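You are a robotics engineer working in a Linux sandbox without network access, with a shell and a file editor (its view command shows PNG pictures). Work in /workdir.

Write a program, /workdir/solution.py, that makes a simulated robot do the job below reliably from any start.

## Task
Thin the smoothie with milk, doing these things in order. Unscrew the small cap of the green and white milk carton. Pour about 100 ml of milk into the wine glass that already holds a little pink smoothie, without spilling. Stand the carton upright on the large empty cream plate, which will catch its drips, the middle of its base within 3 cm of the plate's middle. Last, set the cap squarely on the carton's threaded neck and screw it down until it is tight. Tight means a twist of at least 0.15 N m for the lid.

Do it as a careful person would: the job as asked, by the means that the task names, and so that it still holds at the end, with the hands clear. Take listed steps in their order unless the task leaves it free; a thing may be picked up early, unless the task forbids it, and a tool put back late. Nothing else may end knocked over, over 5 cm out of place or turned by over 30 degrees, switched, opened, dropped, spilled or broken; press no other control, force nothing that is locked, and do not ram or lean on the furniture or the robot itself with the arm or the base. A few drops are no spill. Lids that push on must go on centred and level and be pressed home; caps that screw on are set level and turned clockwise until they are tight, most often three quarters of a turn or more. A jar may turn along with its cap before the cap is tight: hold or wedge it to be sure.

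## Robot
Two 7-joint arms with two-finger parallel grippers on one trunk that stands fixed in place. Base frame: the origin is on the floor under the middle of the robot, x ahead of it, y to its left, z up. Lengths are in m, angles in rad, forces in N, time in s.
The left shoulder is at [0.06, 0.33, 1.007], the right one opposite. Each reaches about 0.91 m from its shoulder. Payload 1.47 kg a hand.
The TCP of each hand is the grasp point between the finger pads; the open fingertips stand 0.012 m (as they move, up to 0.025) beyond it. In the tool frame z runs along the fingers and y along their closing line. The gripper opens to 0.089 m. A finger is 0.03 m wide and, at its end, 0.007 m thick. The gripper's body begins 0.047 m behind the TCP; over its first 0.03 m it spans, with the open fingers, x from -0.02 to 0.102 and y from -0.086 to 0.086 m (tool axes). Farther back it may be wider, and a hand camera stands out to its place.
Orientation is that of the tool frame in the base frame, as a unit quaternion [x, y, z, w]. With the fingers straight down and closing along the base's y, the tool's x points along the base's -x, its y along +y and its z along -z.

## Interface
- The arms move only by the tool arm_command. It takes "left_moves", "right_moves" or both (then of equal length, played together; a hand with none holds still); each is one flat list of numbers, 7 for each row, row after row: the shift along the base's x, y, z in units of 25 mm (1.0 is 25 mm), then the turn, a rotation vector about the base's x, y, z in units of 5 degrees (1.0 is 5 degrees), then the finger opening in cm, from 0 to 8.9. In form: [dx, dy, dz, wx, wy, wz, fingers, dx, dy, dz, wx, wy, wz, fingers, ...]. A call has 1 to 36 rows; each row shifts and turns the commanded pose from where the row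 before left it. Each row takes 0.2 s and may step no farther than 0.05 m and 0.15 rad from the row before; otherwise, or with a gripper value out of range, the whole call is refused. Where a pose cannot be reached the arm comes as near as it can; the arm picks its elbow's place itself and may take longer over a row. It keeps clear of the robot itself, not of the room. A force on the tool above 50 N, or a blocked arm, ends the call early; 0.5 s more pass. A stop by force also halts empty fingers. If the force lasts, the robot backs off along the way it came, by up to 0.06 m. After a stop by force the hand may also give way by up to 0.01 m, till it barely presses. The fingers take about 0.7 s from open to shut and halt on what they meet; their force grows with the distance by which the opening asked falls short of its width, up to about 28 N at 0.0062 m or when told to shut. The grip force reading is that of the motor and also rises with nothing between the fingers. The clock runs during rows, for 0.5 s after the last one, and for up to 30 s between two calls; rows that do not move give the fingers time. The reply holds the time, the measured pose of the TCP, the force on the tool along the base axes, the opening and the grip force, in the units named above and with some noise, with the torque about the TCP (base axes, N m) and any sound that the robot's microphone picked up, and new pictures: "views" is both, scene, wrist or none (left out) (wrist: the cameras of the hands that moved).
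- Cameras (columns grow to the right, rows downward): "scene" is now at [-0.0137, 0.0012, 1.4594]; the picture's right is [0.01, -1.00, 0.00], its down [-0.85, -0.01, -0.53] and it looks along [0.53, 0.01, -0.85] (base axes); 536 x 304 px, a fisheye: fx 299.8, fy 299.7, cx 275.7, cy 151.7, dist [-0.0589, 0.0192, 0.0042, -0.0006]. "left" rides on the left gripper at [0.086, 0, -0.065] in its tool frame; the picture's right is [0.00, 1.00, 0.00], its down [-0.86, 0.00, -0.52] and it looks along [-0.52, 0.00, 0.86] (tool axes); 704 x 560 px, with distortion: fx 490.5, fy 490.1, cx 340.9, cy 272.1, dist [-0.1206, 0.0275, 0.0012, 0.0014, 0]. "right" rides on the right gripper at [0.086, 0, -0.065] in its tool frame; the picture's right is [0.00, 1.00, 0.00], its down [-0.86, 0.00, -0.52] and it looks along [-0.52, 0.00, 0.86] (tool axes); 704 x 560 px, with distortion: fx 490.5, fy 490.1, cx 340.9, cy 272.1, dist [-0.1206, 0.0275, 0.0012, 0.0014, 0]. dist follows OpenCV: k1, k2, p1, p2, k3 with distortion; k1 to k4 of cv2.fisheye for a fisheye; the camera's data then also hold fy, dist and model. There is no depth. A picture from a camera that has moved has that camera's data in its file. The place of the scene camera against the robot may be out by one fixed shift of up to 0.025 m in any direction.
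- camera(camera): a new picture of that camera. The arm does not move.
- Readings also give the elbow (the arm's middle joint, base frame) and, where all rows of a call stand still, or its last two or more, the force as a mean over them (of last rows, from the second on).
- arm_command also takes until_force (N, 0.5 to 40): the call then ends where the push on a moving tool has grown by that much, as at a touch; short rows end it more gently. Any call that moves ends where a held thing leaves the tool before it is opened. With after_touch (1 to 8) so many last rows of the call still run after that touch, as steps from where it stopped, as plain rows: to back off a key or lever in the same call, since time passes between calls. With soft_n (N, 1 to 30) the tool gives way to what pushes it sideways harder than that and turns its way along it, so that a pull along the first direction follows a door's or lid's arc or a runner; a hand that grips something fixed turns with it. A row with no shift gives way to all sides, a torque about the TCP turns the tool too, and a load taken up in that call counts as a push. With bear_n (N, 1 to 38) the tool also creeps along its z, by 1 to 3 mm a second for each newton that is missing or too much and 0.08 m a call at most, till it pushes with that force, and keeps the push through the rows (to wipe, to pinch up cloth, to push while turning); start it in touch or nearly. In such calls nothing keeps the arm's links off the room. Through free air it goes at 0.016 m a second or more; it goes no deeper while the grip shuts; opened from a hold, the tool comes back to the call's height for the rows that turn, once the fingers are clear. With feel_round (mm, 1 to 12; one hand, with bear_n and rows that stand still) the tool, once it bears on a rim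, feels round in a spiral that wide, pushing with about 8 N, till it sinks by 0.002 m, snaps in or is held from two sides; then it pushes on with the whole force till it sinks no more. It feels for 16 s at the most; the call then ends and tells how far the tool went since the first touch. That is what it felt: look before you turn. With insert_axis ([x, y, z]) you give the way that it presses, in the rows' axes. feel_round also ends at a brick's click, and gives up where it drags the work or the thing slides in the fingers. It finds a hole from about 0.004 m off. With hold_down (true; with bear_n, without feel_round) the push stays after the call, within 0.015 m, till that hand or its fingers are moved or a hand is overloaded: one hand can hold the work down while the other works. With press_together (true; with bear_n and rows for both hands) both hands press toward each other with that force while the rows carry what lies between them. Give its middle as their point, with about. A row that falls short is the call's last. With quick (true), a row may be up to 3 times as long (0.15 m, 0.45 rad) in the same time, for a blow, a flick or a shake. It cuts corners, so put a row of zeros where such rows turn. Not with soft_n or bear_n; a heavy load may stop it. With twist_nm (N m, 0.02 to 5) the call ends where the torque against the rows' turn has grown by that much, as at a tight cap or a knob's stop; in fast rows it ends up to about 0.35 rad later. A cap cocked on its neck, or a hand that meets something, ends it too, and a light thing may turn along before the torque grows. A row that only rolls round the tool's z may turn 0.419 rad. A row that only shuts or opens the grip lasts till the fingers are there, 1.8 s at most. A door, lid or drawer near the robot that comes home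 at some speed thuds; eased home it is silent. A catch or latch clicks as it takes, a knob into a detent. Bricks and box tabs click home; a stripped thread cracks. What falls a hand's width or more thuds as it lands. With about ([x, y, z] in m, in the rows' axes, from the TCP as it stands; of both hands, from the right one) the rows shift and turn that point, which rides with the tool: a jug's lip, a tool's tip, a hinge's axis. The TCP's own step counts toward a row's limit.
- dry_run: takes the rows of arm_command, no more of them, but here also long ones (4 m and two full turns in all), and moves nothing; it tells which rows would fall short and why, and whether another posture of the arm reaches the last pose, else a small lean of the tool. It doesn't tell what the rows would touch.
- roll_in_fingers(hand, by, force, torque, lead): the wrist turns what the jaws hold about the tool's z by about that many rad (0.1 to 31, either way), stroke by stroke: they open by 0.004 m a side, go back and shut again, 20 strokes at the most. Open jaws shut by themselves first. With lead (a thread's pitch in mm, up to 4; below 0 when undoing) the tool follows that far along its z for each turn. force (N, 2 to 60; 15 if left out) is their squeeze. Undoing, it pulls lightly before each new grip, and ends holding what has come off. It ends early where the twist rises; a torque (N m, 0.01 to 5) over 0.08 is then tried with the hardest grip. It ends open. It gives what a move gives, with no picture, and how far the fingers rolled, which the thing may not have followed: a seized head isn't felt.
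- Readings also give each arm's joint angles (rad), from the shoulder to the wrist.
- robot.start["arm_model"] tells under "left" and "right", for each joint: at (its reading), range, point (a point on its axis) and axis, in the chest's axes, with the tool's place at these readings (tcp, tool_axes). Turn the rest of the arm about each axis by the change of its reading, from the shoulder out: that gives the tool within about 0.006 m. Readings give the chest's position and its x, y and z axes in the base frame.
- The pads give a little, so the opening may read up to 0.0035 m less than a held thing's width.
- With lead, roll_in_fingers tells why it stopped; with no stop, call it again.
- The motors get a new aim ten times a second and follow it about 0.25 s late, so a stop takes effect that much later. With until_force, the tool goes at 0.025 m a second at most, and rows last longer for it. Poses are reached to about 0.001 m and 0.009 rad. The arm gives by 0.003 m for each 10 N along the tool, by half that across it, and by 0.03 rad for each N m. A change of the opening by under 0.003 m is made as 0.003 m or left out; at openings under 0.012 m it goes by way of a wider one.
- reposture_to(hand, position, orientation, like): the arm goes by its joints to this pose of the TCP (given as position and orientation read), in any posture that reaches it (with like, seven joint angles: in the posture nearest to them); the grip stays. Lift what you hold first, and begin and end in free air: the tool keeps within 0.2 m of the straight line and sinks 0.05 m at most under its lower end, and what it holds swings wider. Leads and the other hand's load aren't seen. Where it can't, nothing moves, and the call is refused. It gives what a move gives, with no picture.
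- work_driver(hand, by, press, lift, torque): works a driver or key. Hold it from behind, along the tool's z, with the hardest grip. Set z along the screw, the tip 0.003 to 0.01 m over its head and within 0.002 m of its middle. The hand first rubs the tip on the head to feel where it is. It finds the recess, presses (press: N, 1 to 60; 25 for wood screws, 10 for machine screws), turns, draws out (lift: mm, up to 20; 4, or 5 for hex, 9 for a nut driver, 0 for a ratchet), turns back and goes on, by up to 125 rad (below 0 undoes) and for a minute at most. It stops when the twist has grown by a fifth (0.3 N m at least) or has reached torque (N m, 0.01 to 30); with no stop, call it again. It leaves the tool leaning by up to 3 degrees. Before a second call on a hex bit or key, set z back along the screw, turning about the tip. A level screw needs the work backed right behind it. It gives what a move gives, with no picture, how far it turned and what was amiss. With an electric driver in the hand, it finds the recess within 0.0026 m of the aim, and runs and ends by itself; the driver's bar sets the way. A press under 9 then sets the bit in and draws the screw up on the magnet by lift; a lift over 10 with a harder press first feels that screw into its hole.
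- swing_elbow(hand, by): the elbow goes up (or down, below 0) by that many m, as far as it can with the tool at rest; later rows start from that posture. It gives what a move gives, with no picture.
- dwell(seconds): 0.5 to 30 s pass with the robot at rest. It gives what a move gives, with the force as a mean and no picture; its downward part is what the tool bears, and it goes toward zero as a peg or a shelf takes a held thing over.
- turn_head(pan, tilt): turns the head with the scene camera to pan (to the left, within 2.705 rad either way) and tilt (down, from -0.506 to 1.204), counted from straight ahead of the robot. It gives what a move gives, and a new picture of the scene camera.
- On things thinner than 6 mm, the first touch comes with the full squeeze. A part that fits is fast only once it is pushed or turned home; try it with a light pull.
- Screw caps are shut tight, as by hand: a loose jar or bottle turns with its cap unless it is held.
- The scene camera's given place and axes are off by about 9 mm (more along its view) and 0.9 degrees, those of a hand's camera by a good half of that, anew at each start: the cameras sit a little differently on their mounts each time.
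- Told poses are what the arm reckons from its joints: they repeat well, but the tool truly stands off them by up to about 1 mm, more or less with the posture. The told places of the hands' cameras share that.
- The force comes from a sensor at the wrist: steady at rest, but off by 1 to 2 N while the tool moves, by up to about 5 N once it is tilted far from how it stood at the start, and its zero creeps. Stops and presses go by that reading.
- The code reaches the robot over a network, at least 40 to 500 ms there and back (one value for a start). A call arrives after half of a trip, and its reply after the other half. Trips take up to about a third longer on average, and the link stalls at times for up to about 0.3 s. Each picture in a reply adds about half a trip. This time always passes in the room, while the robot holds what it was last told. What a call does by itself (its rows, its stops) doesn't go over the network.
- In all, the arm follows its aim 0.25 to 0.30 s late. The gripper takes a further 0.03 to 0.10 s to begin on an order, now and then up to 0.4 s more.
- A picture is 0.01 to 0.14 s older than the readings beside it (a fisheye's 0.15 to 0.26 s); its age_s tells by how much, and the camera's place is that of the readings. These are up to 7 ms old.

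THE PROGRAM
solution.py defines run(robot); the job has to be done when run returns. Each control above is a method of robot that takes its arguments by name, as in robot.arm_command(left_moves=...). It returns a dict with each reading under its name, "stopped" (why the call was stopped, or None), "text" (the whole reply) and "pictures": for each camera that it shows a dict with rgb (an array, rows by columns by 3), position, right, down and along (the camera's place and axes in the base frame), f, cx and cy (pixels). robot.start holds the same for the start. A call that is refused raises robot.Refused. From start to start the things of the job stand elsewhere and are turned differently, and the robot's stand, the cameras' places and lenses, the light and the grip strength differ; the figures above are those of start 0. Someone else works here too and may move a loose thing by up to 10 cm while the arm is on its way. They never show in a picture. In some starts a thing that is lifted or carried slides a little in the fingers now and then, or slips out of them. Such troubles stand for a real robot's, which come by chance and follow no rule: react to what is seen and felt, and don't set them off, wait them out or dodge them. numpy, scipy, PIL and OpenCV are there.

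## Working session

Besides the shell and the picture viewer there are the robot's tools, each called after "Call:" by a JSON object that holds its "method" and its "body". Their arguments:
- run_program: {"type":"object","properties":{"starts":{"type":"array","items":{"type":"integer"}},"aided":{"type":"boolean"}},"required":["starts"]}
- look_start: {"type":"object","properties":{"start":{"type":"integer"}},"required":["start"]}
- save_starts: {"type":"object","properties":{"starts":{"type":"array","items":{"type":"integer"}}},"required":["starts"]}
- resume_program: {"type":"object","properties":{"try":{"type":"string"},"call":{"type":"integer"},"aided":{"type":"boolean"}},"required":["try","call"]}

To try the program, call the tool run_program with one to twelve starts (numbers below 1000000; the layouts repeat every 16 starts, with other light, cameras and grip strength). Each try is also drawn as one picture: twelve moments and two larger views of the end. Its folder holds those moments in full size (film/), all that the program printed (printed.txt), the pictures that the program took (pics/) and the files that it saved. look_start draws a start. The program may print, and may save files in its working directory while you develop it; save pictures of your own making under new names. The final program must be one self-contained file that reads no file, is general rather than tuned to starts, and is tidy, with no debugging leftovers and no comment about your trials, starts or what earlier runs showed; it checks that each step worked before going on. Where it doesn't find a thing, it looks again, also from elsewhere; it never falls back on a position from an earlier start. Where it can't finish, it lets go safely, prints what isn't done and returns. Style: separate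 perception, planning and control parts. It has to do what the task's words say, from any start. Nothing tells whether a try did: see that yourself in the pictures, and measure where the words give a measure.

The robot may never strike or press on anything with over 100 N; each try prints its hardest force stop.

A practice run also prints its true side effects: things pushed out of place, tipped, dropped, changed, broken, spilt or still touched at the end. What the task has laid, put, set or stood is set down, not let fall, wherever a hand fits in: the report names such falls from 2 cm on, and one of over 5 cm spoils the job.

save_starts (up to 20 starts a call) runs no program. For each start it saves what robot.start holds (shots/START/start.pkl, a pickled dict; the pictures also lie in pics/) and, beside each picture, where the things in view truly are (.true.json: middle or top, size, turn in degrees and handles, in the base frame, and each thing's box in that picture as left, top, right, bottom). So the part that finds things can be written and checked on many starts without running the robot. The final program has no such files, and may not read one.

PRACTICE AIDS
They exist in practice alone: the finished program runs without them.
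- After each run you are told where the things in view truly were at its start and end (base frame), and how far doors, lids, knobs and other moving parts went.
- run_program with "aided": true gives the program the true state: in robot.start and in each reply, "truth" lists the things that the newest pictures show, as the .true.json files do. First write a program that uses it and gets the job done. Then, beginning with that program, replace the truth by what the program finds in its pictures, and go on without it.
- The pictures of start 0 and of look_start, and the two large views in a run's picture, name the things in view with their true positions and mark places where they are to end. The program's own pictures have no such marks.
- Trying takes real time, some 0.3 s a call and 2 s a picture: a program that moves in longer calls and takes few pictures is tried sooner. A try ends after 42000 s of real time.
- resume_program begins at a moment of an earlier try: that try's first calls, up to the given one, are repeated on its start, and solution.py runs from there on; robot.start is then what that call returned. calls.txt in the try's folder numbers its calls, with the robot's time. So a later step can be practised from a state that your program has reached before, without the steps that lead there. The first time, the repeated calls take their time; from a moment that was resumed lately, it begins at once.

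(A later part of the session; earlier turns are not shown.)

View /workdir/v/hands0.png

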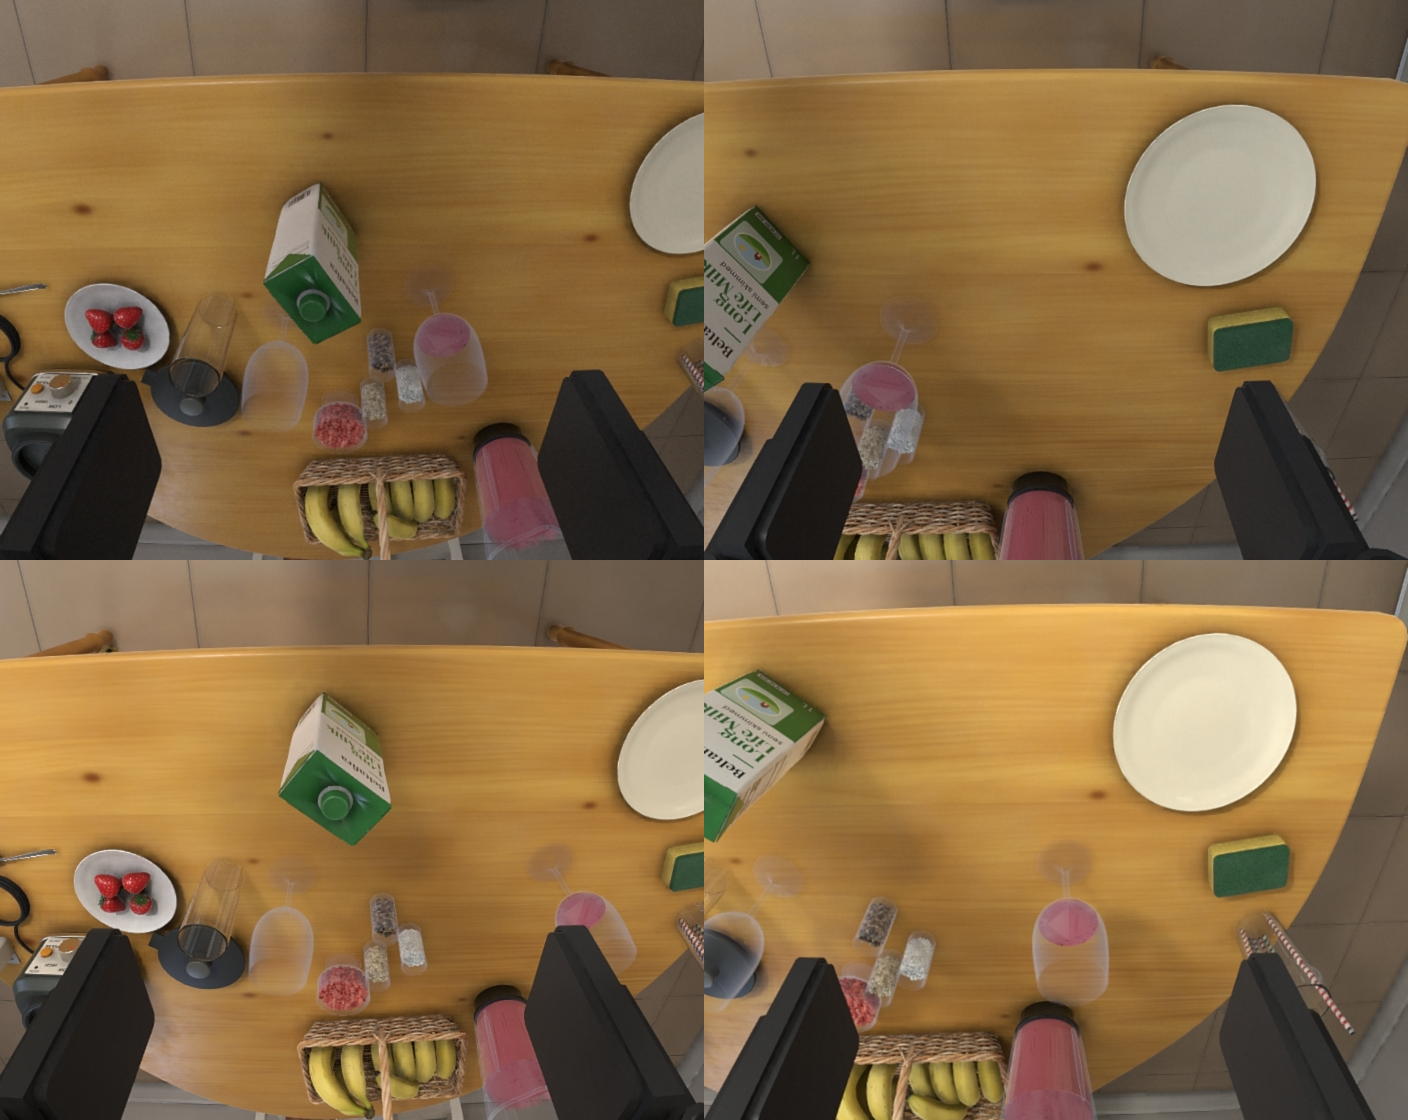

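View /workdir/v/hands1.png

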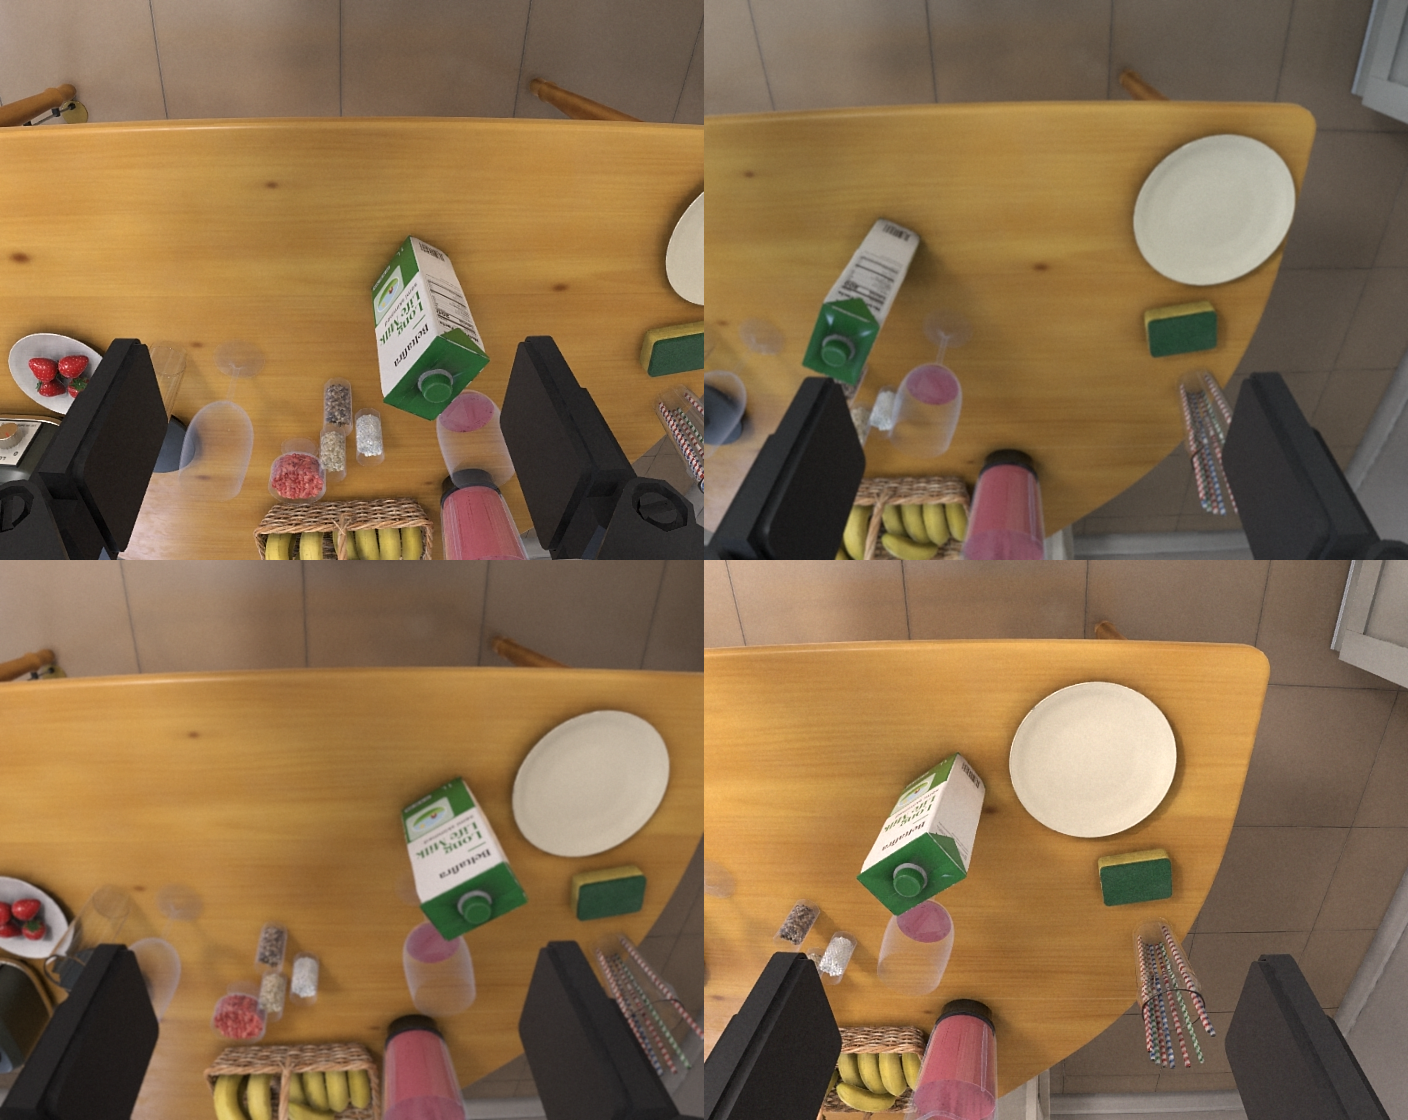

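```bash
mkdir -p /workdir/dev; cd /workdir/dev; cat > kin.py <<'E'
import numpy as np, pickle
from scipy.spatial.transform import Rotation as Rot
def rot(axis, a):
    x,y,z=axis; c,s=np.cos(a),np.sin(a); C=1-c
    return np.array([[c+x*x*C,x*y*C-z*s,x*z*C+y*s],[y*x*C+z*s,c+y*y*C,y*z*C-x*s],[z*x*C-y*s,z*y*C+x*s,c+z*z*C]])
class Arm:
    def __init__(s,m,chest):
        s.at=np.array(m['at']); s.rng=np.array(m['range']); s.pt=np.array(m['point'])+chest
        s.ax=np.array(m['axis']); s.ax/=np.linalg.norm(s.ax,axis=1)[:,None]
        s.tcp=np.array(m['tcp'])+chest; s.R=Rot.from_matrix(np.array(m['tool_axes']).T).as_matrix()
    def fk(s,q):
        R=np.eye(3); t=np.zeros(3); P=[];A=[]
        for i in range(7):
            p=R@s.pt[i]+t; P.append(p); A.append(R@s.ax[i])
            R=R@rot(s.ax[i],q[i]-s.at[i]); t=p-R@s.pt[i]
        return R@s.tcp+t,R@s.R,np.array(P),np.array(A)
    def ik(s,p,R,q,n=60):
        q=np.array(q,float)
        for i in range(n):
            x,Q,P,A=s.fk(q)
            e=np.r_[p-x,0.3*Rot.from_matrix(R@Q.T).as_rotvec()]
            if np.linalg.norm(e)<1e-4: break
            J=np.vstack([np.cross(A,x-P).T,0.3*A.T])
            d=J.T@np.linalg.solve(J@J.T+1e-4*np.eye(6),e)
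            m=np.abs(d).max()
            q=np.clip(q+d*min(1,0.3/m),s.rng[:,0]+.02,s.rng[:,1]-.02)
        return q,np.linalg.norm(e)
def load(k=0):
    d=pickle.load(open(f'/workdir/shots/{k}/start.pkl','rb'))
    return d,{h:Arm(d['arm_model'][h],np.array(d['chest position'])) for h in('left','right')}
if __name__=='__main__':
    np.set_printoptions(precision=4,suppress=True)
    d,A=load()
    for h in A:
        x,Q,P,Ax=A[h].fk(np.zeros(7)); print(h,x,'\n',Q,'\n',P,'\n',Ax)
    for k in range(16):
        e=pickle.load(open(f'/workdir/shots/{k}/start.pkl','rb'))
        s=''
        for h in A:
            x,Q,P,Ax=A[h].fk(e[h+'_joint angles']); p=e['pictures'][h]
            R=Rot.from_quat(e[h+'_orientation']).as_matrix()
            s+=f" {h} {(x-e[h+'_position'])*1000} cam {R.T@(p['position']-e[h+'_position'])} {R.T@p['along']} f {p['f']}"
        print(k,s)
E
python3 kin.py
```

```text
left [-0.0409  0.33    1.8895] 
 [[-1.     -0.      0.0001]
 [ 0.     -1.      0.0001]
 [ 0.0001  0.0001  1.    ]] 
 [[ 0.06    0.3299  1.0072]
 [ 0.06    0.3299  1.0072]
 [ 0.06    0.3299  1.3001]
 [ 0.1126  0.3299  1.3002]
 [ 0.0351  0.3299  1.6427]
 [ 0.0351  0.3299  1.6427]
 [-0.0409  0.33    1.7397]] 
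 [[ 0.      0.     -1.    ]
 [ 0.      1.      0.    ]
 [-0.0001 -0.     -1.    ]
 [ 0.0001  1.     -0.0001]
 [-0.0001 -0.0001 -1.    ]
 [-0.      1.     -0.0001]
 [-0.0001 -0.0001 -1.    ]]
right [-0.041  -0.3301  1.8895] 
 [[-1.      0.     -0.    ]
 [-0.     -1.      0.0001]
 [-0.      0.0001  1.    ]] 
 [[ 0.06   -0.3301  1.0072]
 [ 0.06   -0.3301  1.0072]
 [ 0.06   -0.3301  1.3002]
 [ 0.1125 -0.3301  1.3002]
 [ 0.035  -0.3301  1.6427]
 [ 0.035  -0.3301  1.6427]
 [-0.0409 -0.3301  1.7397]] 
 [[ 0.      0.      1.    ]
 [ 0.0001  1.      0.    ]
 [-0.     -0.      1.    ]
 [-0.      1.     -0.    ]
 [ 0.0001  0.      1.    ]
 [-0.      1.     -0.    ]
 [-0.      0.0001  1.    ]]
0  left [-0.125  -0.2315  0.4337] cam [ 0.0862 -0.0008 -0.0641] [-0.517   0.0017  0.856 ] f 490.5 right [ 0.0231  0.3958 -0.061 ] cam [ 0.0866  0.0006 -0.0644] [-0.5173  0.0012  0.8558] f 490.5
1  left [-0.3948  0.0936  0.6959] cam [ 0.0852 -0.0002 -0.0634] [-0.5178  0.0003  0.8556] f 490.5 right [-0.4544 -0.193   0.5605] cam [ 0.0876 -0.0003 -0.0645] [-0.5183  0.0004  0.8552] f 490.5
2  left [ 0.5223 -0.1726  0.1123] cam [ 0.087  -0.0007 -0.0637] [-0.5157 -0.0011  0.8568] f 490.5 right [-0.0742  0.0093  0.0477] cam [ 0.0859  0.0013 -0.0646] [-0.5155 -0.0005  0.8569] f 490.5
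3  left [-0.0944 -0.1904  0.1425] cam [ 0.0853 -0.0005 -0.0637] [-0.5197  0.0017  0.8543] f 490.5 right [-0.1916  0.568  -0.2135] cam [ 0.0874  0.0003 -0.0643] [-0.5185  0.001   0.855 ] f 490.5
4  left [0.2681 0.3413 0.191 ] cam [ 0.0868 -0.0008 -0.0636] [-0.5172  0.0008  0.8558] f 490.5 right [0.2968 0.2198 0.4343] cam [ 0.085   0.0014 -0.0614] [-0.5182  0.0002  0.8553] f 490.5
5  left [-0.0329 -0.4769  0.607 ] cam [ 0.0856 -0.0005 -0.064 ] [-0.5184  0.0006  0.8552] f 490.5 right [-0.0959  0.4473  0.3919] cam [ 0.0879  0.0003 -0.0639] [-0.5177  0.0014  0.8556] f 490.5
6  left [-0.118   0.3043  0.0679] cam [ 0.0873 -0.0006 -0.0641] [-0.5167 -0.0008  0.8562] f 490.5 right [0.317  0.3008 0.5398] cam [ 0.0854  0.0013 -0.0643] [-0.5169 -0.0002  0.856 ] f 490.5
7  left [ 0.1624 -0.0238 -0.3295] cam [ 0.0861  0.001  -0.064 ] [-0.5164 -0.0008  0.8564] f 490.5 right [-0.1179  0.1965 -0.0792] cam [ 0.0862 -0.0008 -0.0643] [-0.5155 -0.0007  0.8568] f 490.5
8  left [-0.0455  0.2042  0.4566] cam [ 0.0857  0.0005 -0.064 ] [-0.5174  0.0007  0.8557] f 490.5 right [ 0.2001 -0.1273  0.3759] cam [ 0.0865 -0.0006 -0.0645] [-0.5167  0.0005  0.8561] f 490.5
9  left [ 0.1043  0.5465 -0.0725] cam [ 0.087   0.0003 -0.064 ] [-0.5178  0.0002  0.8555] f 490.5 right [0.0998 0.2133 0.277 ] cam [ 0.0858  0.0002 -0.0647] [-0.5173 -0.0016  0.8558] f 490.5
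10  left [-0.1163 -0.0515 -0.4464] cam [ 0.0866 -0.0009 -0.0635] [-0.5176  0.0006  0.8556] f 490.5 right [0.1641 0.4721 0.2013] cam [ 0.086   0.0014 -0.0645] [-0.5167 -0.0008  0.8561] f 490.5
11  left [ 0.2599 -0.0663  0.2528] cam [ 0.086   0.001  -0.0638] [-0.5181  0.0002  0.8552] f 490.5 right [ 0.0834 -0.5573  0.5468] cam [ 0.0867 -0.0013 -0.0645] [-0.518   0.0007  0.8554] f 490.5
12  left [0.4082 0.2046 0.5931] cam [ 0.0854  0.0003 -0.0639] [-0.5157  0.0008  0.8568] f 490.5 right [ 0.5571 -0.4896 -0.1124] cam [ 0.0869 -0.0005 -0.0646] [-0.5148  0.0003  0.8574] f 490.5
13  left [0.2546 0.3368 0.4288] cam [ 0.0867 -0.0007 -0.0639] [-0.5163 -0.0021  0.8564] f 490.5 right [-0.1762  0.0879 -0.1648] cam [ 0.0863  0.0007 -0.0645] [-0.5159 -0.0003  0.8566] f 490.5
14  left [ 0.0369 -0.1062 -0.3664] cam [ 0.0853  0.0005 -0.0635] [-0.5168  0.0001  0.8561] f 490.5 right [-0.0806  0.5343  0.0612] cam [ 0.0874 -0.0006 -0.0644] [-0.5159  0.      0.8566] f 490.5
15  left [0.5176 0.3603 0.3371] cam [ 0.0875 -0.0002 -0.0635] [-0.5174 -0.0014  0.8558] f 490.5 right [ 0.0224 -0.0613  0.0676] cam [ 0.0853  0.0002 -0.0644] [-0.5178 -0.001   0.8555] f 490.5
```

```bash
cd /workdir/dev; cat > post.py <<'E'
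from kin import *
np.set_printoptions(precision=2,suppress=True,linewidth=200)
d,A=load(); r=A['right']
def side(h,tilt=0):
    h=np.radians(h); z=np.array([np.cos(h),np.sin(h),0]); x=np.array([0,0,1.]); R=np.c_[x,np.cross(z,x),z]
    return rot(z,np.radians(tilt))@R
rng=np.random.default_rng(0)
def sols(arm,p,R,n=60):
    out=[]
    for i in range(n):
        q,e=arm.ik(np.array(p),R,rng.uniform(arm.rng[:,0],arm.rng[:,1])*[.5,.6,.7,1,1,1,1])
        if e<1e-3:
            x,Q,P,_=arm.fk(q); out.append((q,P[3],P[4]))
    return out
for name,p,R in [('spot',(0.45,-0.15,0.85),side(65)),('pre',(0.40,-0.26,0.85),side(65)),('plate',(0.528,0.343,0.86),side(65)),('plate2',(0.387,0.136,0.86),side(80)),('pour',(0.861-.11,0.124+.05,0.97),side(65,75)),('pour3',(0.584-.11,-0.141+.05,0.97),side(65,75))]:
    print(name)
    S=[s for s in sols(r,p,R,150) if s[0][5]<0 and s[0][1]>-1.0 and abs(s[0][0])<1.6]
    for q,e,w in sorted(S,key=lambda s:-s[1][2])[::max(1,len(S)//8)]: print('  ',q,e,w)
E
python3 post.py
```

```text
spot
   [-0.13  0.98 -0.    2.38 -1.27 -1.64 -0.21] [ 0.33 -0.37  1.13] [ 0.33 -0.37  0.78]
   [-0.13  0.98 -0.    2.38 -1.27 -1.64 -0.21] [ 0.33 -0.37  1.13] [ 0.33 -0.37  0.78]
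   [-0.13  0.98 -0.    2.38 -1.27 -1.64 -0.21] [ 0.33 -0.37  1.13] [ 0.33 -0.37  0.78]
   [-0.32  0.99  0.15  2.39 -1.35 -1.5  -0.25] [ 0.32 -0.41  1.12] [ 0.33 -0.37  0.78]
   [-0.49  1.02  0.28  2.4  -1.41 -1.36 -0.29] [ 0.31 -0.45  1.12] [ 0.33 -0.36  0.78]
   [-0.65  1.07  0.4   2.4  -1.48 -1.23 -0.31] [ 0.3  -0.48  1.11] [ 0.32 -0.36  0.78]
   [-0.73  1.1   0.46  2.41 -1.51 -1.16 -0.31] [ 0.29 -0.5   1.1 ] [ 0.32 -0.36  0.78]
   [-0.95  1.22  0.61  2.41 -1.62 -0.95 -0.32] [ 0.25 -0.55  1.07] [ 0.32 -0.36  0.78]
   [-1.45  1.78  1.03  2.23 -2.77 -0.36  0.65] [ 0.14 -0.6   0.92] [ 0.39 -0.39  0.79]
   [-1.47  1.83  1.1   2.21 -3.03 -0.35  0.94] [ 0.13 -0.6   0.91] [ 0.4  -0.4   0.81]
pre
   [-0.55  0.98 -0.03  2.41 -1.7  -1.56 -0.25] [ 0.29 -0.47  1.13] [ 0.28 -0.48  0.78]
   [-0.45  0.98 -0.11  2.42 -1.66 -1.64 -0.26] [ 0.3  -0.45  1.13] [ 0.28 -0.48  0.78]
   [-0.45  0.98 -0.11  2.42 -1.66 -1.64 -0.26] [ 0.3  -0.45  1.13] [ 0.28 -0.48  0.78]
   [-0.45  0.98 -0.11  2.42 -1.66 -1.64 -0.26] [ 0.3  -0.45  1.13] [ 0.28 -0.48  0.78]
   [-0.45  0.98 -0.11  2.42 -1.66 -1.64 -0.26] [ 0.3  -0.45  1.13] [ 0.28 -0.48  0.78]
   [-0.45  0.98 -0.11  2.42 -1.66 -1.64 -0.26] [ 0.3  -0.45  1.13] [ 0.28 -0.48  0.78]
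   [-0.45  0.98 -0.11  2.42 -1.66 -1.64 -0.26] [ 0.3  -0.45  1.13] [ 0.28 -0.48  0.78]
   [-0.45  0.98 -0.11  2.42 -1.66 -1.64 -0.26] [ 0.3  -0.45  1.13] [ 0.28 -0.48  0.78]
   [-0.45  0.98 -0.11  2.42 -1.66 -1.64 -0.26] [ 0.3  -0.45  1.13] [ 0.28 -0.48  0.78]
   [-0.78  0.99  0.15  2.4  -1.79 -1.39 -0.21] [ 0.26 -0.52  1.12] [ 0.28 -0.48  0.78]
   [-0.78  0.99  0.15  2.4  -1.8  -1.39 -0.21] [ 0.26 -0.52  1.12] [ 0.28 -0.48  0.78]
   [-0.86  1.01  0.21  2.4  -1.83 -1.33 -0.19] [ 0.25 -0.53  1.12] [ 0.28 -0.48  0.78]
   [-0.93  1.02  0.27  2.39 -1.87 -1.27 -0.17] [ 0.24 -0.54  1.12] [ 0.28 -0.48  0.78]
   [-1.23  1.14  0.5   2.36 -2.05 -1.03 -0.04] [ 0.18 -0.59  1.09] [ 0.29 -0.48  0.77]
plate
   [ 0.87  1.45 -0.01  0.96 -0.35 -0.88  0.24] [ 0.25 -0.1   0.99] [0.44 0.11 0.79]
   [ 0.88  1.45 -0.06  0.96 -0.33 -0.88  0.27] [ 0.25 -0.1   0.99] [0.44 0.11 0.79]
   [ 0.91  1.46 -0.12  0.95 -0.31 -0.89  0.32] [ 0.25 -0.1   0.99] [0.45 0.11 0.79]
   [ 0.57  1.53  0.69  1.06 -0.61 -0.75 -0.29] [ 0.29 -0.14  0.98] [0.4  0.13 0.79]
   [ 1.11  1.55 -0.68  0.93 -0.04 -0.92  0.71] [ 0.22 -0.08  0.97] [0.47 0.1  0.8 ]
   [ 1.14  1.58 -0.79  0.93  0.01 -0.93  0.78] [ 0.22 -0.08  0.97] [0.47 0.1  0.81]
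   [ 0.48  1.61  0.93  1.11 -0.66 -0.69 -0.51] [ 0.3  -0.16  0.96] [0.39 0.13 0.79]
   [ 0.43  1.68  1.09  1.14 -0.67 -0.64 -0.68] [ 0.3  -0.17  0.95] [0.38 0.14 0.8 ]
   [ 0.33  1.93  1.58  1.28 -0.52 -0.5  -1.38] [ 0.3  -0.19  0.9 ] [0.36 0.15 0.85]
plate2
   [ 0.75  1.   -0.1   2.11 -0.69 -1.59  0.09] [ 0.26 -0.15  1.12] [ 0.35 -0.11  0.78]
   [ 0.37  1.02  0.3   2.16 -0.85 -1.38 -0.18] [ 0.31 -0.22  1.12] [ 0.33 -0.1   0.79]
   [ 0.26  1.05  0.41  2.17 -0.88 -1.32 -0.25] [ 0.32 -0.24  1.11] [ 0.33 -0.1   0.79]
   [ 0.18  1.08  0.49  2.18 -0.91 -1.26 -0.31] [ 0.33 -0.26  1.1 ] [ 0.32 -0.1   0.79]
   [ 0.11  1.12  0.56  2.19 -0.93 -1.21 -0.36] [ 0.34 -0.27  1.1 ] [ 0.32 -0.1   0.79]
   [ 0.08  1.13  0.59  2.2  -0.94 -1.19 -0.39] [ 0.34 -0.28  1.09] [ 0.32 -0.1   0.79]
   [-0.02  1.2   0.68  2.22 -0.96 -1.11 -0.47] [ 0.35 -0.3   1.08] [ 0.31 -0.1   0.79]
   [-0.27  1.43  0.9   2.27 -0.97 -0.86 -0.74] [ 0.35 -0.37  1.02] [ 0.29 -0.1   0.8 ]
   [-0.54  1.8   1.13  2.39 -0.67 -0.54 -1.35] [ 0.32 -0.43  0.92] [ 0.27 -0.09  0.84]
pour
pour3
   [ 0.2   0.58 -0.16  2.45 -1.06 -1.59  1.45] [ 0.26 -0.3   1.22] [ 0.38 -0.32  0.89]
   [ 0.31  0.59 -0.27  2.45 -1.04 -1.64  1.49] [ 0.26 -0.28  1.22] [ 0.38 -0.32  0.9 ]
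   [-0.63  0.69  0.65  2.51 -1.22 -1.18  1.22] [ 0.26 -0.43  1.21] [ 0.36 -0.31  0.89]
   [-0.93  0.9   0.93  2.54 -1.28 -0.91  1.1 ] [ 0.24 -0.51  1.16] [ 0.36 -0.31  0.9 ]
   [-1.36  1.58  1.34  2.75 -0.49 -0.27  0.02] [ 0.17 -0.61  0.99] [ 0.3  -0.28  0.95]
   [-1.29  1.66  1.49  2.3   3.03 -0.12  2.87] [ 0.19 -0.6   0.98] [ 0.44 -0.35  0.97]
   [-1.29  1.67  1.42  2.3  -2.93 -0.12  2.49] [ 0.19 -0.6   0.97] [ 0.43 -0.34  0.94]
   [-1.34  1.74  1.28  2.42 -2.19 -0.06  1.6 ] [ 0.17 -0.6   0.94] [ 0.39 -0.32  0.9 ]
   [-1.28  2.04  1.78  2.59  1.26 -0.52 -1.64] [ 0.19 -0.57  0.88] [ 0.36 -0.31  1.04]
```

```bash
cd /workdir/dev; sed -i 's/s\[0\]\[5\]<0 and/s[0][5]>0 and/' post.py; python3 post.py
```

```text
spot
   [-0.22  0.4   0.08  2.62  1.85  1.51 -3.03] [ 0.22 -0.36  1.26] [ 0.34 -0.37  0.93]
   [ 0.27  0.43 -0.39  2.63  1.93  1.68 -2.98] [ 0.23 -0.31  1.25] [ 0.33 -0.37  0.93]
   [ 0.47  0.48 -0.58  2.64  1.98  1.77 -2.95] [ 0.23 -0.28  1.25] [ 0.33 -0.37  0.92]
   [ 0.67  0.55 -0.77  2.65  2.04  1.88 -2.91] [ 0.23 -0.24  1.24] [ 0.33 -0.37  0.92]
   [ 0.84  0.66 -0.91  2.66  2.13  1.99 -2.85] [ 0.23 -0.21  1.22] [ 0.33 -0.36  0.92]
   [ 1.43  1.48 -1.06  2.74 -3.03  2.45 -2.01] [ 0.15 -0.05  1.01] [ 0.28 -0.34  0.88]
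   [ 1.43  1.48 -1.06  2.74 -3.03  2.45 -2.01] [ 0.15 -0.05  1.01] [ 0.28 -0.34  0.88]
   [ 1.43  1.48 -1.06  2.74 -3.03  2.45 -2.01] [ 0.15 -0.05  1.01] [ 0.28 -0.34  0.88]
   [ 1.5   1.61 -1.01  2.74 -2.81  2.41 -1.83] [ 0.13 -0.04  0.97] [ 0.28 -0.34  0.87]
   [ 1.57  1.72 -0.97  2.72 -2.62  2.36 -1.7 ] [ 0.1  -0.05  0.93] [ 0.28 -0.34  0.86]
pre
   [-0.67  0.39  0.09  2.65  1.41  1.55 -3.03] [ 0.19 -0.43  1.26] [ 0.29 -0.48  0.93]
   [-1.04  0.43  0.44  2.65  1.35  1.41 -3.01] [ 0.16 -0.46  1.25] [ 0.29 -0.48  0.93]
   [-1.32  0.51  0.7   2.66  1.29  1.28 -2.98] [ 0.14 -0.49  1.24] [ 0.28 -0.48  0.92]
   [ 1.57 -0.65 -2.22  2.67  1.19  1.11 -2.93] [ 0.1  -0.53  1.22] [ 0.28 -0.48  0.92]
   [ 1.5  -0.71 -2.16  2.68  1.14  1.04 -2.9 ] [ 0.09 -0.55  1.21] [ 0.28 -0.48  0.92]
   [ 0.64  0.94 -1.13  2.65  1.79  2.38 -3.01] [ 0.29 -0.22  1.16] [ 0.29 -0.48  0.93]
   [ 0.86  1.4  -1.22  2.72  2.29  2.81 -2.7 ] [ 0.29 -0.14  1.04] [ 0.27 -0.47  0.92]
   [ 1.02  1.69 -1.02  2.77 -2.94  2.94 -1.94] [ 0.25 -0.11  0.94] [ 0.23 -0.45  0.88]
   [ 1.17  1.92 -0.86  2.71 -2.22  2.78 -1.42] [ 0.2  -0.1   0.87] [ 0.23 -0.45  0.84]
   [ 1.19  1.96 -0.84  2.7  -2.16  2.75 -1.37] [ 0.19 -0.1   0.86] [ 0.23 -0.45  0.84]
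plate
   [ 0.87  1.01  0.07  1.34  2.82  0.79 -2.97] [ 0.24 -0.12  1.12] [0.41 0.12 0.93]
   [ 0.79  1.02  0.18  1.33  2.78  0.76 -3.03] [ 0.25 -0.13  1.12] [0.42 0.12 0.94]
   [ 0.79  1.02  0.18  1.33  2.78  0.76 -3.03] [ 0.25 -0.13  1.12] [0.42 0.12 0.94]
   [0.56 1.1  0.52 1.3  2.68 0.68 3.03] [ 0.28 -0.16  1.1 ] [0.43 0.12 0.94]
   [0.56 1.1  0.52 1.3  2.68 0.68 3.03] [ 0.28 -0.16  1.1 ] [0.43 0.12 0.94]
   [0.56 1.1  0.52 1.3  2.68 0.68 3.03] [ 0.28 -0.16  1.1 ] [0.43 0.12 0.94]
   [ 1.32  1.11 -0.57  1.36  3.03  0.87 -2.57] [ 0.16 -0.06  1.1 ] [0.39 0.14 0.92]
   [0.42 1.21 0.77 1.27 2.6  0.6  2.86] [ 0.31 -0.18  1.08] [0.44 0.11 0.93]
   [0.22 1.6  1.33 1.17 2.47 0.34 2.34] [ 0.33 -0.22  0.99] [0.47 0.1  0.91]
plate2
   [ 0.76  0.48 -0.06  2.38  2.43  1.38 -2.94] [ 0.19 -0.21  1.24] [ 0.33 -0.1   0.93]
   [ 0.83  0.49 -0.13  2.38  2.45  1.4  -2.92] [ 0.19 -0.2   1.24] [ 0.33 -0.1   0.93]
   [ 0.89  0.49 -0.19  2.39  2.46  1.41 -2.9 ] [ 0.18 -0.19  1.24] [ 0.33 -0.1   0.93]
   [ 0.51  0.49  0.18  2.37  2.38  1.3  -3.01] [ 0.22 -0.23  1.24] [ 0.33 -0.11  0.94]
   [ 1.34  0.58 -0.62  2.41  2.58  1.55 -2.74] [ 0.13 -0.15  1.23] [ 0.32 -0.1   0.93]
   [-1.45 -0.8   2.22  2.43  2.77  1.68 -2.52] [ 0.07 -0.1   1.19] [ 0.3  -0.1   0.92]
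   [-0.46  1.14  1.16  2.26  2.16  0.64  2.74] [ 0.33 -0.41  1.11] [ 0.37 -0.11  0.93]
   [-0.61  1.66  1.34  2.16  2.29  0.22  2.24] [ 0.33 -0.45  0.97] [ 0.4  -0.12  0.91]
   [-0.66  2.03  1.34  2.03  3.01  0.02  1.19] [ 0.29 -0.45  0.87] [ 0.41 -0.12  0.83]
pour
   [ 0.59  1.03 -0.14  1.05  2.23  0.82 -0.97] [ 0.3  -0.18  1.11] [ 0.59 -0.03  1.02]
   [ 0.28  1.08  0.48  1.    1.86  0.58 -1.1 ] [ 0.32 -0.23  1.1 ] [ 0.6  -0.03  1.03]
   [ 0.23  1.11  0.61  1.    1.77  0.52 -1.12] [ 0.33 -0.24  1.1 ] [ 0.6  -0.03  1.03]
   [ 1.03  1.3  -1.08  1.12  2.82  1.11 -0.6 ] [ 0.25 -0.11  1.06] [ 0.58 -0.02  1.  ]
   [-0.01  1.49  1.46  1.07  0.74  0.11 -0.88] [ 0.35 -0.28  1.03] [ 0.59 -0.02  1.01]
   [-0.02  1.51  1.48  1.08  0.68  0.09 -0.84] [ 0.35 -0.28  1.02] [ 0.59 -0.02  1.01]
   [ 1.12  1.67 -1.61  1.13 -3.03  1.15 -0.27] [ 0.23 -0.09  0.98] [ 0.58 -0.02  0.97]
   [ 1.12  1.68 -1.63  1.13 -3.02  1.15 -0.26] [ 0.23 -0.09  0.98] [ 0.58 -0.02  0.97]
   [ 0.04  1.91  1.91  1.03 -1.04  0.18  0.33] [ 0.34 -0.27  0.93] [ 0.59 -0.02  0.93]
pour3
   [-0.18 -0.02  0.28  2.65  2.06  1.32 -1.39] [ 0.11 -0.32  1.3 ] [ 0.34 -0.3   1.04]
   [-0.25 -0.02  0.35  2.65  2.06  1.32 -1.39] [ 0.11 -0.32  1.3 ] [ 0.34 -0.3   1.04]
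   [-0.34 -0.02  0.44  2.65  2.06  1.33 -1.39] [ 0.11 -0.32  1.3 ] [ 0.34 -0.3   1.04]
   [ 0.46 -0.02 -0.36  2.65  2.05  1.31 -1.39] [ 0.11 -0.33  1.3 ] [ 0.34 -0.3   1.04]
   [ 0.7  -0.02 -0.59  2.65  2.05  1.31 -1.39] [ 0.11 -0.33  1.3 ] [ 0.34 -0.3   1.04]
   [-0.83 -0.03  0.94  2.65  2.06  1.34 -1.38] [ 0.11 -0.32  1.3 ] [ 0.34 -0.3   1.04]
   [ 1.13 -0.03 -1.03  2.65  2.05  1.3  -1.4 ] [ 0.11 -0.33  1.3 ] [ 0.34 -0.3   1.04]
   [ 1.39 -0.05 -1.28  2.65  2.04  1.28 -1.41] [ 0.11 -0.34  1.3 ] [ 0.34 -0.3   1.04]
```

```bash
cd /workdir/dev; cat > xlib.py <<'E'
import numpy as np, pickle, sys, os
from scipy.spatial.transform import Rotation as Rot
np.set_printoptions(precision=4,suppress=True,linewidth=200)
def rot(axis, a):
    return Rot.from_rotvec(np.array(axis,float)*a).as_matrix()
def side(h,tilt=0):
    h=np.radians(h); z=np.array([np.cos(h),np.sin(h),0]); x=np.array([0,0,1.]); R=np.c_[x,np.cross(z,x),z]
    return rot(z,np.radians(tilt))@R
def down(h):
    h=np.radians(h); x=np.array([np.cos(h),np.sin(h),0]); z=np.array([0,0,-1.]); return np.c_[x,np.cross(z,x),z]
class X:
    def __init__(s,robot):
        s.r=robot; s.last=robot.start; s.gap={h:min(8.9,s.last[h+'_finger_gap']*100) for h in('left','right')}; s.log=[]; s.truth={}
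        s.note(robot.start)
    def note(s,r):
        if 'left_position' in r: s.last=r
        for t in r.get('truth',[]) or []:
            if isinstance(t,dict): s.truth[t['name']]=t
        return r
    def pose(s,h): return np.array(s.last[h+'_position']),Rot.from_quat(s.last[h+'_orientation']).as_matrix()
    def show(s,h,tag=''):
        l=s.last; print(f"{tag} t={l['time_s']} {h} p={l[h+'_position']} q={l[h+'_joint angles']} F={l[h+'_ft_force']} T={l[h+'_ft_torque']} gap={l[h+'_finger_gap']} g={l[h+'_grasp_force']} stop={l.get('stopped')}")
    def goto(s,h,p=None,R=None,gap=None,step=0.03,turn=0.12,**kw):
        p0,R0=s.pose(h); p=p0 if p is None else np.array(p); R=R0 if R is None else R
        if gap is not None: s.gap[h]=gap
        w=Rot.from_matrix(R@R0.T).as_rotvec(); d=p-p0
        n=max(1,int(np.ceil(max(np.linalg.norm(d)/step,np.linalg.norm(w)/turn))))
        row=list(d/n/0.025)+list(np.degrees(w)/n/5)+[s.gap[h]]
        while n>0:
            k=min(n,36); n-=k
            r=s.note(s.r.arm_command(**{h+'_moves':[float(v) for v in row]*k},**kw))
            if r['stopped']: break
        return r
    def grip(s,h,gap,n=1,**kw):
        s.gap[h]=gap
        return s.note(s.r.arm_command(**{h+'_moves':[0,0,0,0,0,0,gap]*n},**kw))
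    def repo(s,h,p,R,like=None):
        kw={} if like is None else {'like':[float(v) for v in like]}
        return s.note(s.r.reposture_to(hand=h,position=[float(v) for v in p],orientation=[float(v) for v in Rot.from_matrix(R).as_quat()],**kw))
    def cam(s,c): return s.note(s.r.camera(camera=c))
    def dwell(s,t): return s.note(s.r.dwell(seconds=t))
E
cat > e1.py <<'E'
def run(robot):
    print(os.getcwd(), sys.path[:3], os.path.exists('/workdir/dev/kin.py'), [a for a in dir(robot) if not a.startswith('_')])
    x=X(robot); print(robot.start.get('truth'))
    c=np.array(x.truth['long life milk carton']['centre']); yaw=x.truth['long life milk carton']['yaw']
    r=x.goto('left',(0.35,0.3,1.25)); print(r['text']); print(r.keys())
    R=side(yaw); z=R[:,2]; g=np.array([c[0],c[1],0.85])-0.008*z
    r=robot.dry_run(right_moves=[0,0,-4,0,0,0,8.9, 40,0,0,0,0,0,8.9]); print(r)
    r=x.repo('right',g-0.10*z+[0,0,0.25],R,[0.47,0.48,-0.58,2.64,1.98,1.77,-2.9]); print(r['text']); x.show('right')
    r=x.note(robot.turn_head(pan=-0.3,tilt=0.9))
    x.goto('right',g-0.10*z+[0,0,0.12],R); x.show('right')
    x.goto('right',g-0.10*z,R,views='both'); x.show('right')
    x.goto('right',g,R,step=0.015,views='both'); x.show('right')
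    for t in (0.5,1,2,2,5): x.dwell(t); x.show('right','dwell')
    for gp in (6.5,6.2,6.0,5.7,5.4): x.grip('right',gp); x.show('right',f'grip{gp}')
    p,_=x.pose('right')
    x.goto('right',p+[0,0,0.03],R,step=0.01,views='both'); x.show('right','lift')
    for t in (0.5,1,2,2,5,10,30): x.dwell(t); x.show('right','dwell')
    print(x.last['text'])
    x.grip('right',5.4,3); x.show('right','still')
    x.grip('right',5.4,3); x.show('right','still')
    x.goto('right',(0.45,-0.15,0.88),side(65),step=0.02); x.show('right','spot')
    x.goto('right',(0.45,-0.15,0.84),side(65),step=0.004,until_force=4); x.show('right','down'); print(x.last['text'])
    x.goto('left',(0.45,-0.15,1.1),down(150),views='both'); x.show('left'); print(x.truth)
E
cat xlib.py e1.py > ../solution.py
```

```text
(no output)
```

Call:
{"method": "run_program", "body": {"starts": [9], "aided": true}}

```text
start 9: the program ran to its end; ended at 102 s after 30 calls; force stops 0; side effects: milk is still touched; picture: runs/002_start9/film.png
truly, at the start (base frame, m): long life milk carton middle [0.45, -0.225, 0.861], turned 50.0 degrees; wine glass middle [0.656, 0.091, 0.86], turned -152.0 degrees; side plate middle [0.472, 0.24, 0.77], turned -98.0 degrees; lid middle [0.45, -0.225, 0.961], turned 50.0 degrees
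truly, at the end (base frame, m): long life milk carton middle [0.454, -0.143, 0.862], turned 66.0 degrees; wine glass middle [0.656, 0.091, 0.86], turned -152.0 degrees; side plate middle [0.472, 0.24, 0.77], turned -98.0 degrees; lid middle [0.454, -0.143, 0.961], turned 66.0 degrees; wine glass middle [0.675, -0.295, 0.86], turned -90.0 degrees; shot glass of chia seeds middle [0.728, -0.158, 0.798], turned -90.0 degrees; tall glass middle [0.67, -0.395, 0.835], turned -90.0 degrees; shot glass of sesame seeds middle [0.791, -0.113, 0.798], turned -90.0 degrees; shot glass of hemp seeds middle [0.828, -0.166, 0.798], turned -90.0 degrees; dish of goji berries middle [0.865, -0.22, 0.797], turned -90.0 degrees; strawberry middle [0.673, -0.526, 0.781], turned -70.0 degrees
0589
right_grasp_force: 17.7
right_joint angles: [1.494, -1.646, -1.92, 2.707, 0.653, 0.091, -2.571]
right_elbow: [0.0869, -0.6241, 0.9671]
right joints allow a turn about the tool's z of: [6.109, -1.745]
chest position: [0.0001, 0.0, 1.0071]
chest axes: [[1.0, 0.0, 0.0], [0.0, 1.0, 0.0], [0.0, 0.0, 1.0]]
head pan, tilt: [-0.3, 0.901]
stopped in row 10 (right hand): the force on the tool changed by as much as was asked; the commanded pose now lies on the row's line, as far along as the tool got
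 t=102.0 left p=[0.4506, -0.1495, 1.1014] q=[0.819, 0.672, 0.164, 0.702, -0.105, 1.775, -2.735] F=[0.4, 0.0, 0.1] T=[-0.01, 0.06, -0.01] gap=0.0887 g=0.0 stop=None
{'long life milk carton': {'name': 'long life milk carton', 'centre': [0.454, -0.143, 0.862], 'size': [0.09, 0.061, 0.203], 'yaw': 66.0, 'tilt': 0, 'foot_top_z': [0.76, 0.963]}, 'wine glass': {'name': 'wine glass', 'centre': [0.675, -0.295, 0.86], 'size': [0.077, 0.077, 0.2], 'yaw': -90.0, 'tilt': 0, 'foot_top_z': [0.76, 0.959]}, 'side plate': {'name': 'side plate', 'centre': [0.472, 0.24, 0.77], 'size': [0.2, 0.197, 0.02], 'yaw': -98.0, 'tilt': 0, 'foot_top_z': [0.76, 0.78]}, 'lid': {'name': 'lid', 'centre': [0.454, -0.143, 0.961], 'size': [0.027, 0.027, 0.011], 'yaw': 66.0, 'tilt': 0, 'foot_top_z': [0.956, 0.967]}, 'tall glass': {'name': 'tall glass', 'centre': [0.67, -0.395, 0.835], 'size': [0.064, 0.062, 0.15], 'yaw': -90.0, 'tilt': 0, 'foot_top_z': [0.76, 0.91]}, 'strawberry': {'name': 'strawberry', 'centre': [0.673, -0.526, 0.781], 'size': [0.039, 0.034, 0.029], 'yaw': -70.0, 'tilt': 0, 'foot_top_z': [0.766, 0.795]}, 'shot glass of chia seeds': {'name': 'shot glass of chia seeds', 'centre': [0.728, -0.158, 0.798], 'size': [0.039, 0.039, 0.077], 'yaw': -90.0, 'tilt': 0, 'foot_top_z': [0.76, 0.837]}, 'strawberry plate': {'name': 'strawberry plate', 'centre': [0.695, -0.55, 0.77], 'size': [0.16, 0.158, 0.02], 'yaw': -90.0, 'tilt': 0, 'foot_top_z': [0.76, 0.78]}, 'shot glass of sesame seeds': {'name': 'shot glass of sesame seeds', 'centre': [0.791, -0.113, 0.798], 'size': [0.039, 0.039, 0.077], 'yaw': -90.0, 'tilt': 0, 'foot_top_z': [0.76, 0.837]}, 'shot glass of hemp seeds': {'name': 'shot glass of hemp seeds', 'centre': [0.828, -0.166, 0.798], 'size': [0.039, 0.039, 0.077], 'yaw': -90.0, 'tilt': 0, 'foot_top_z':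 [0.76, 0.837]}, 'dish of goji berries': {'name': 'dish of goji berries', 'centre': [0.865, -0.22, 0.797], 'size': [0.086, 0.086, 0.074], 'yaw': -90.0, 'tilt': 0, 'foot_top_z': [0.76, 0.834]}}
```

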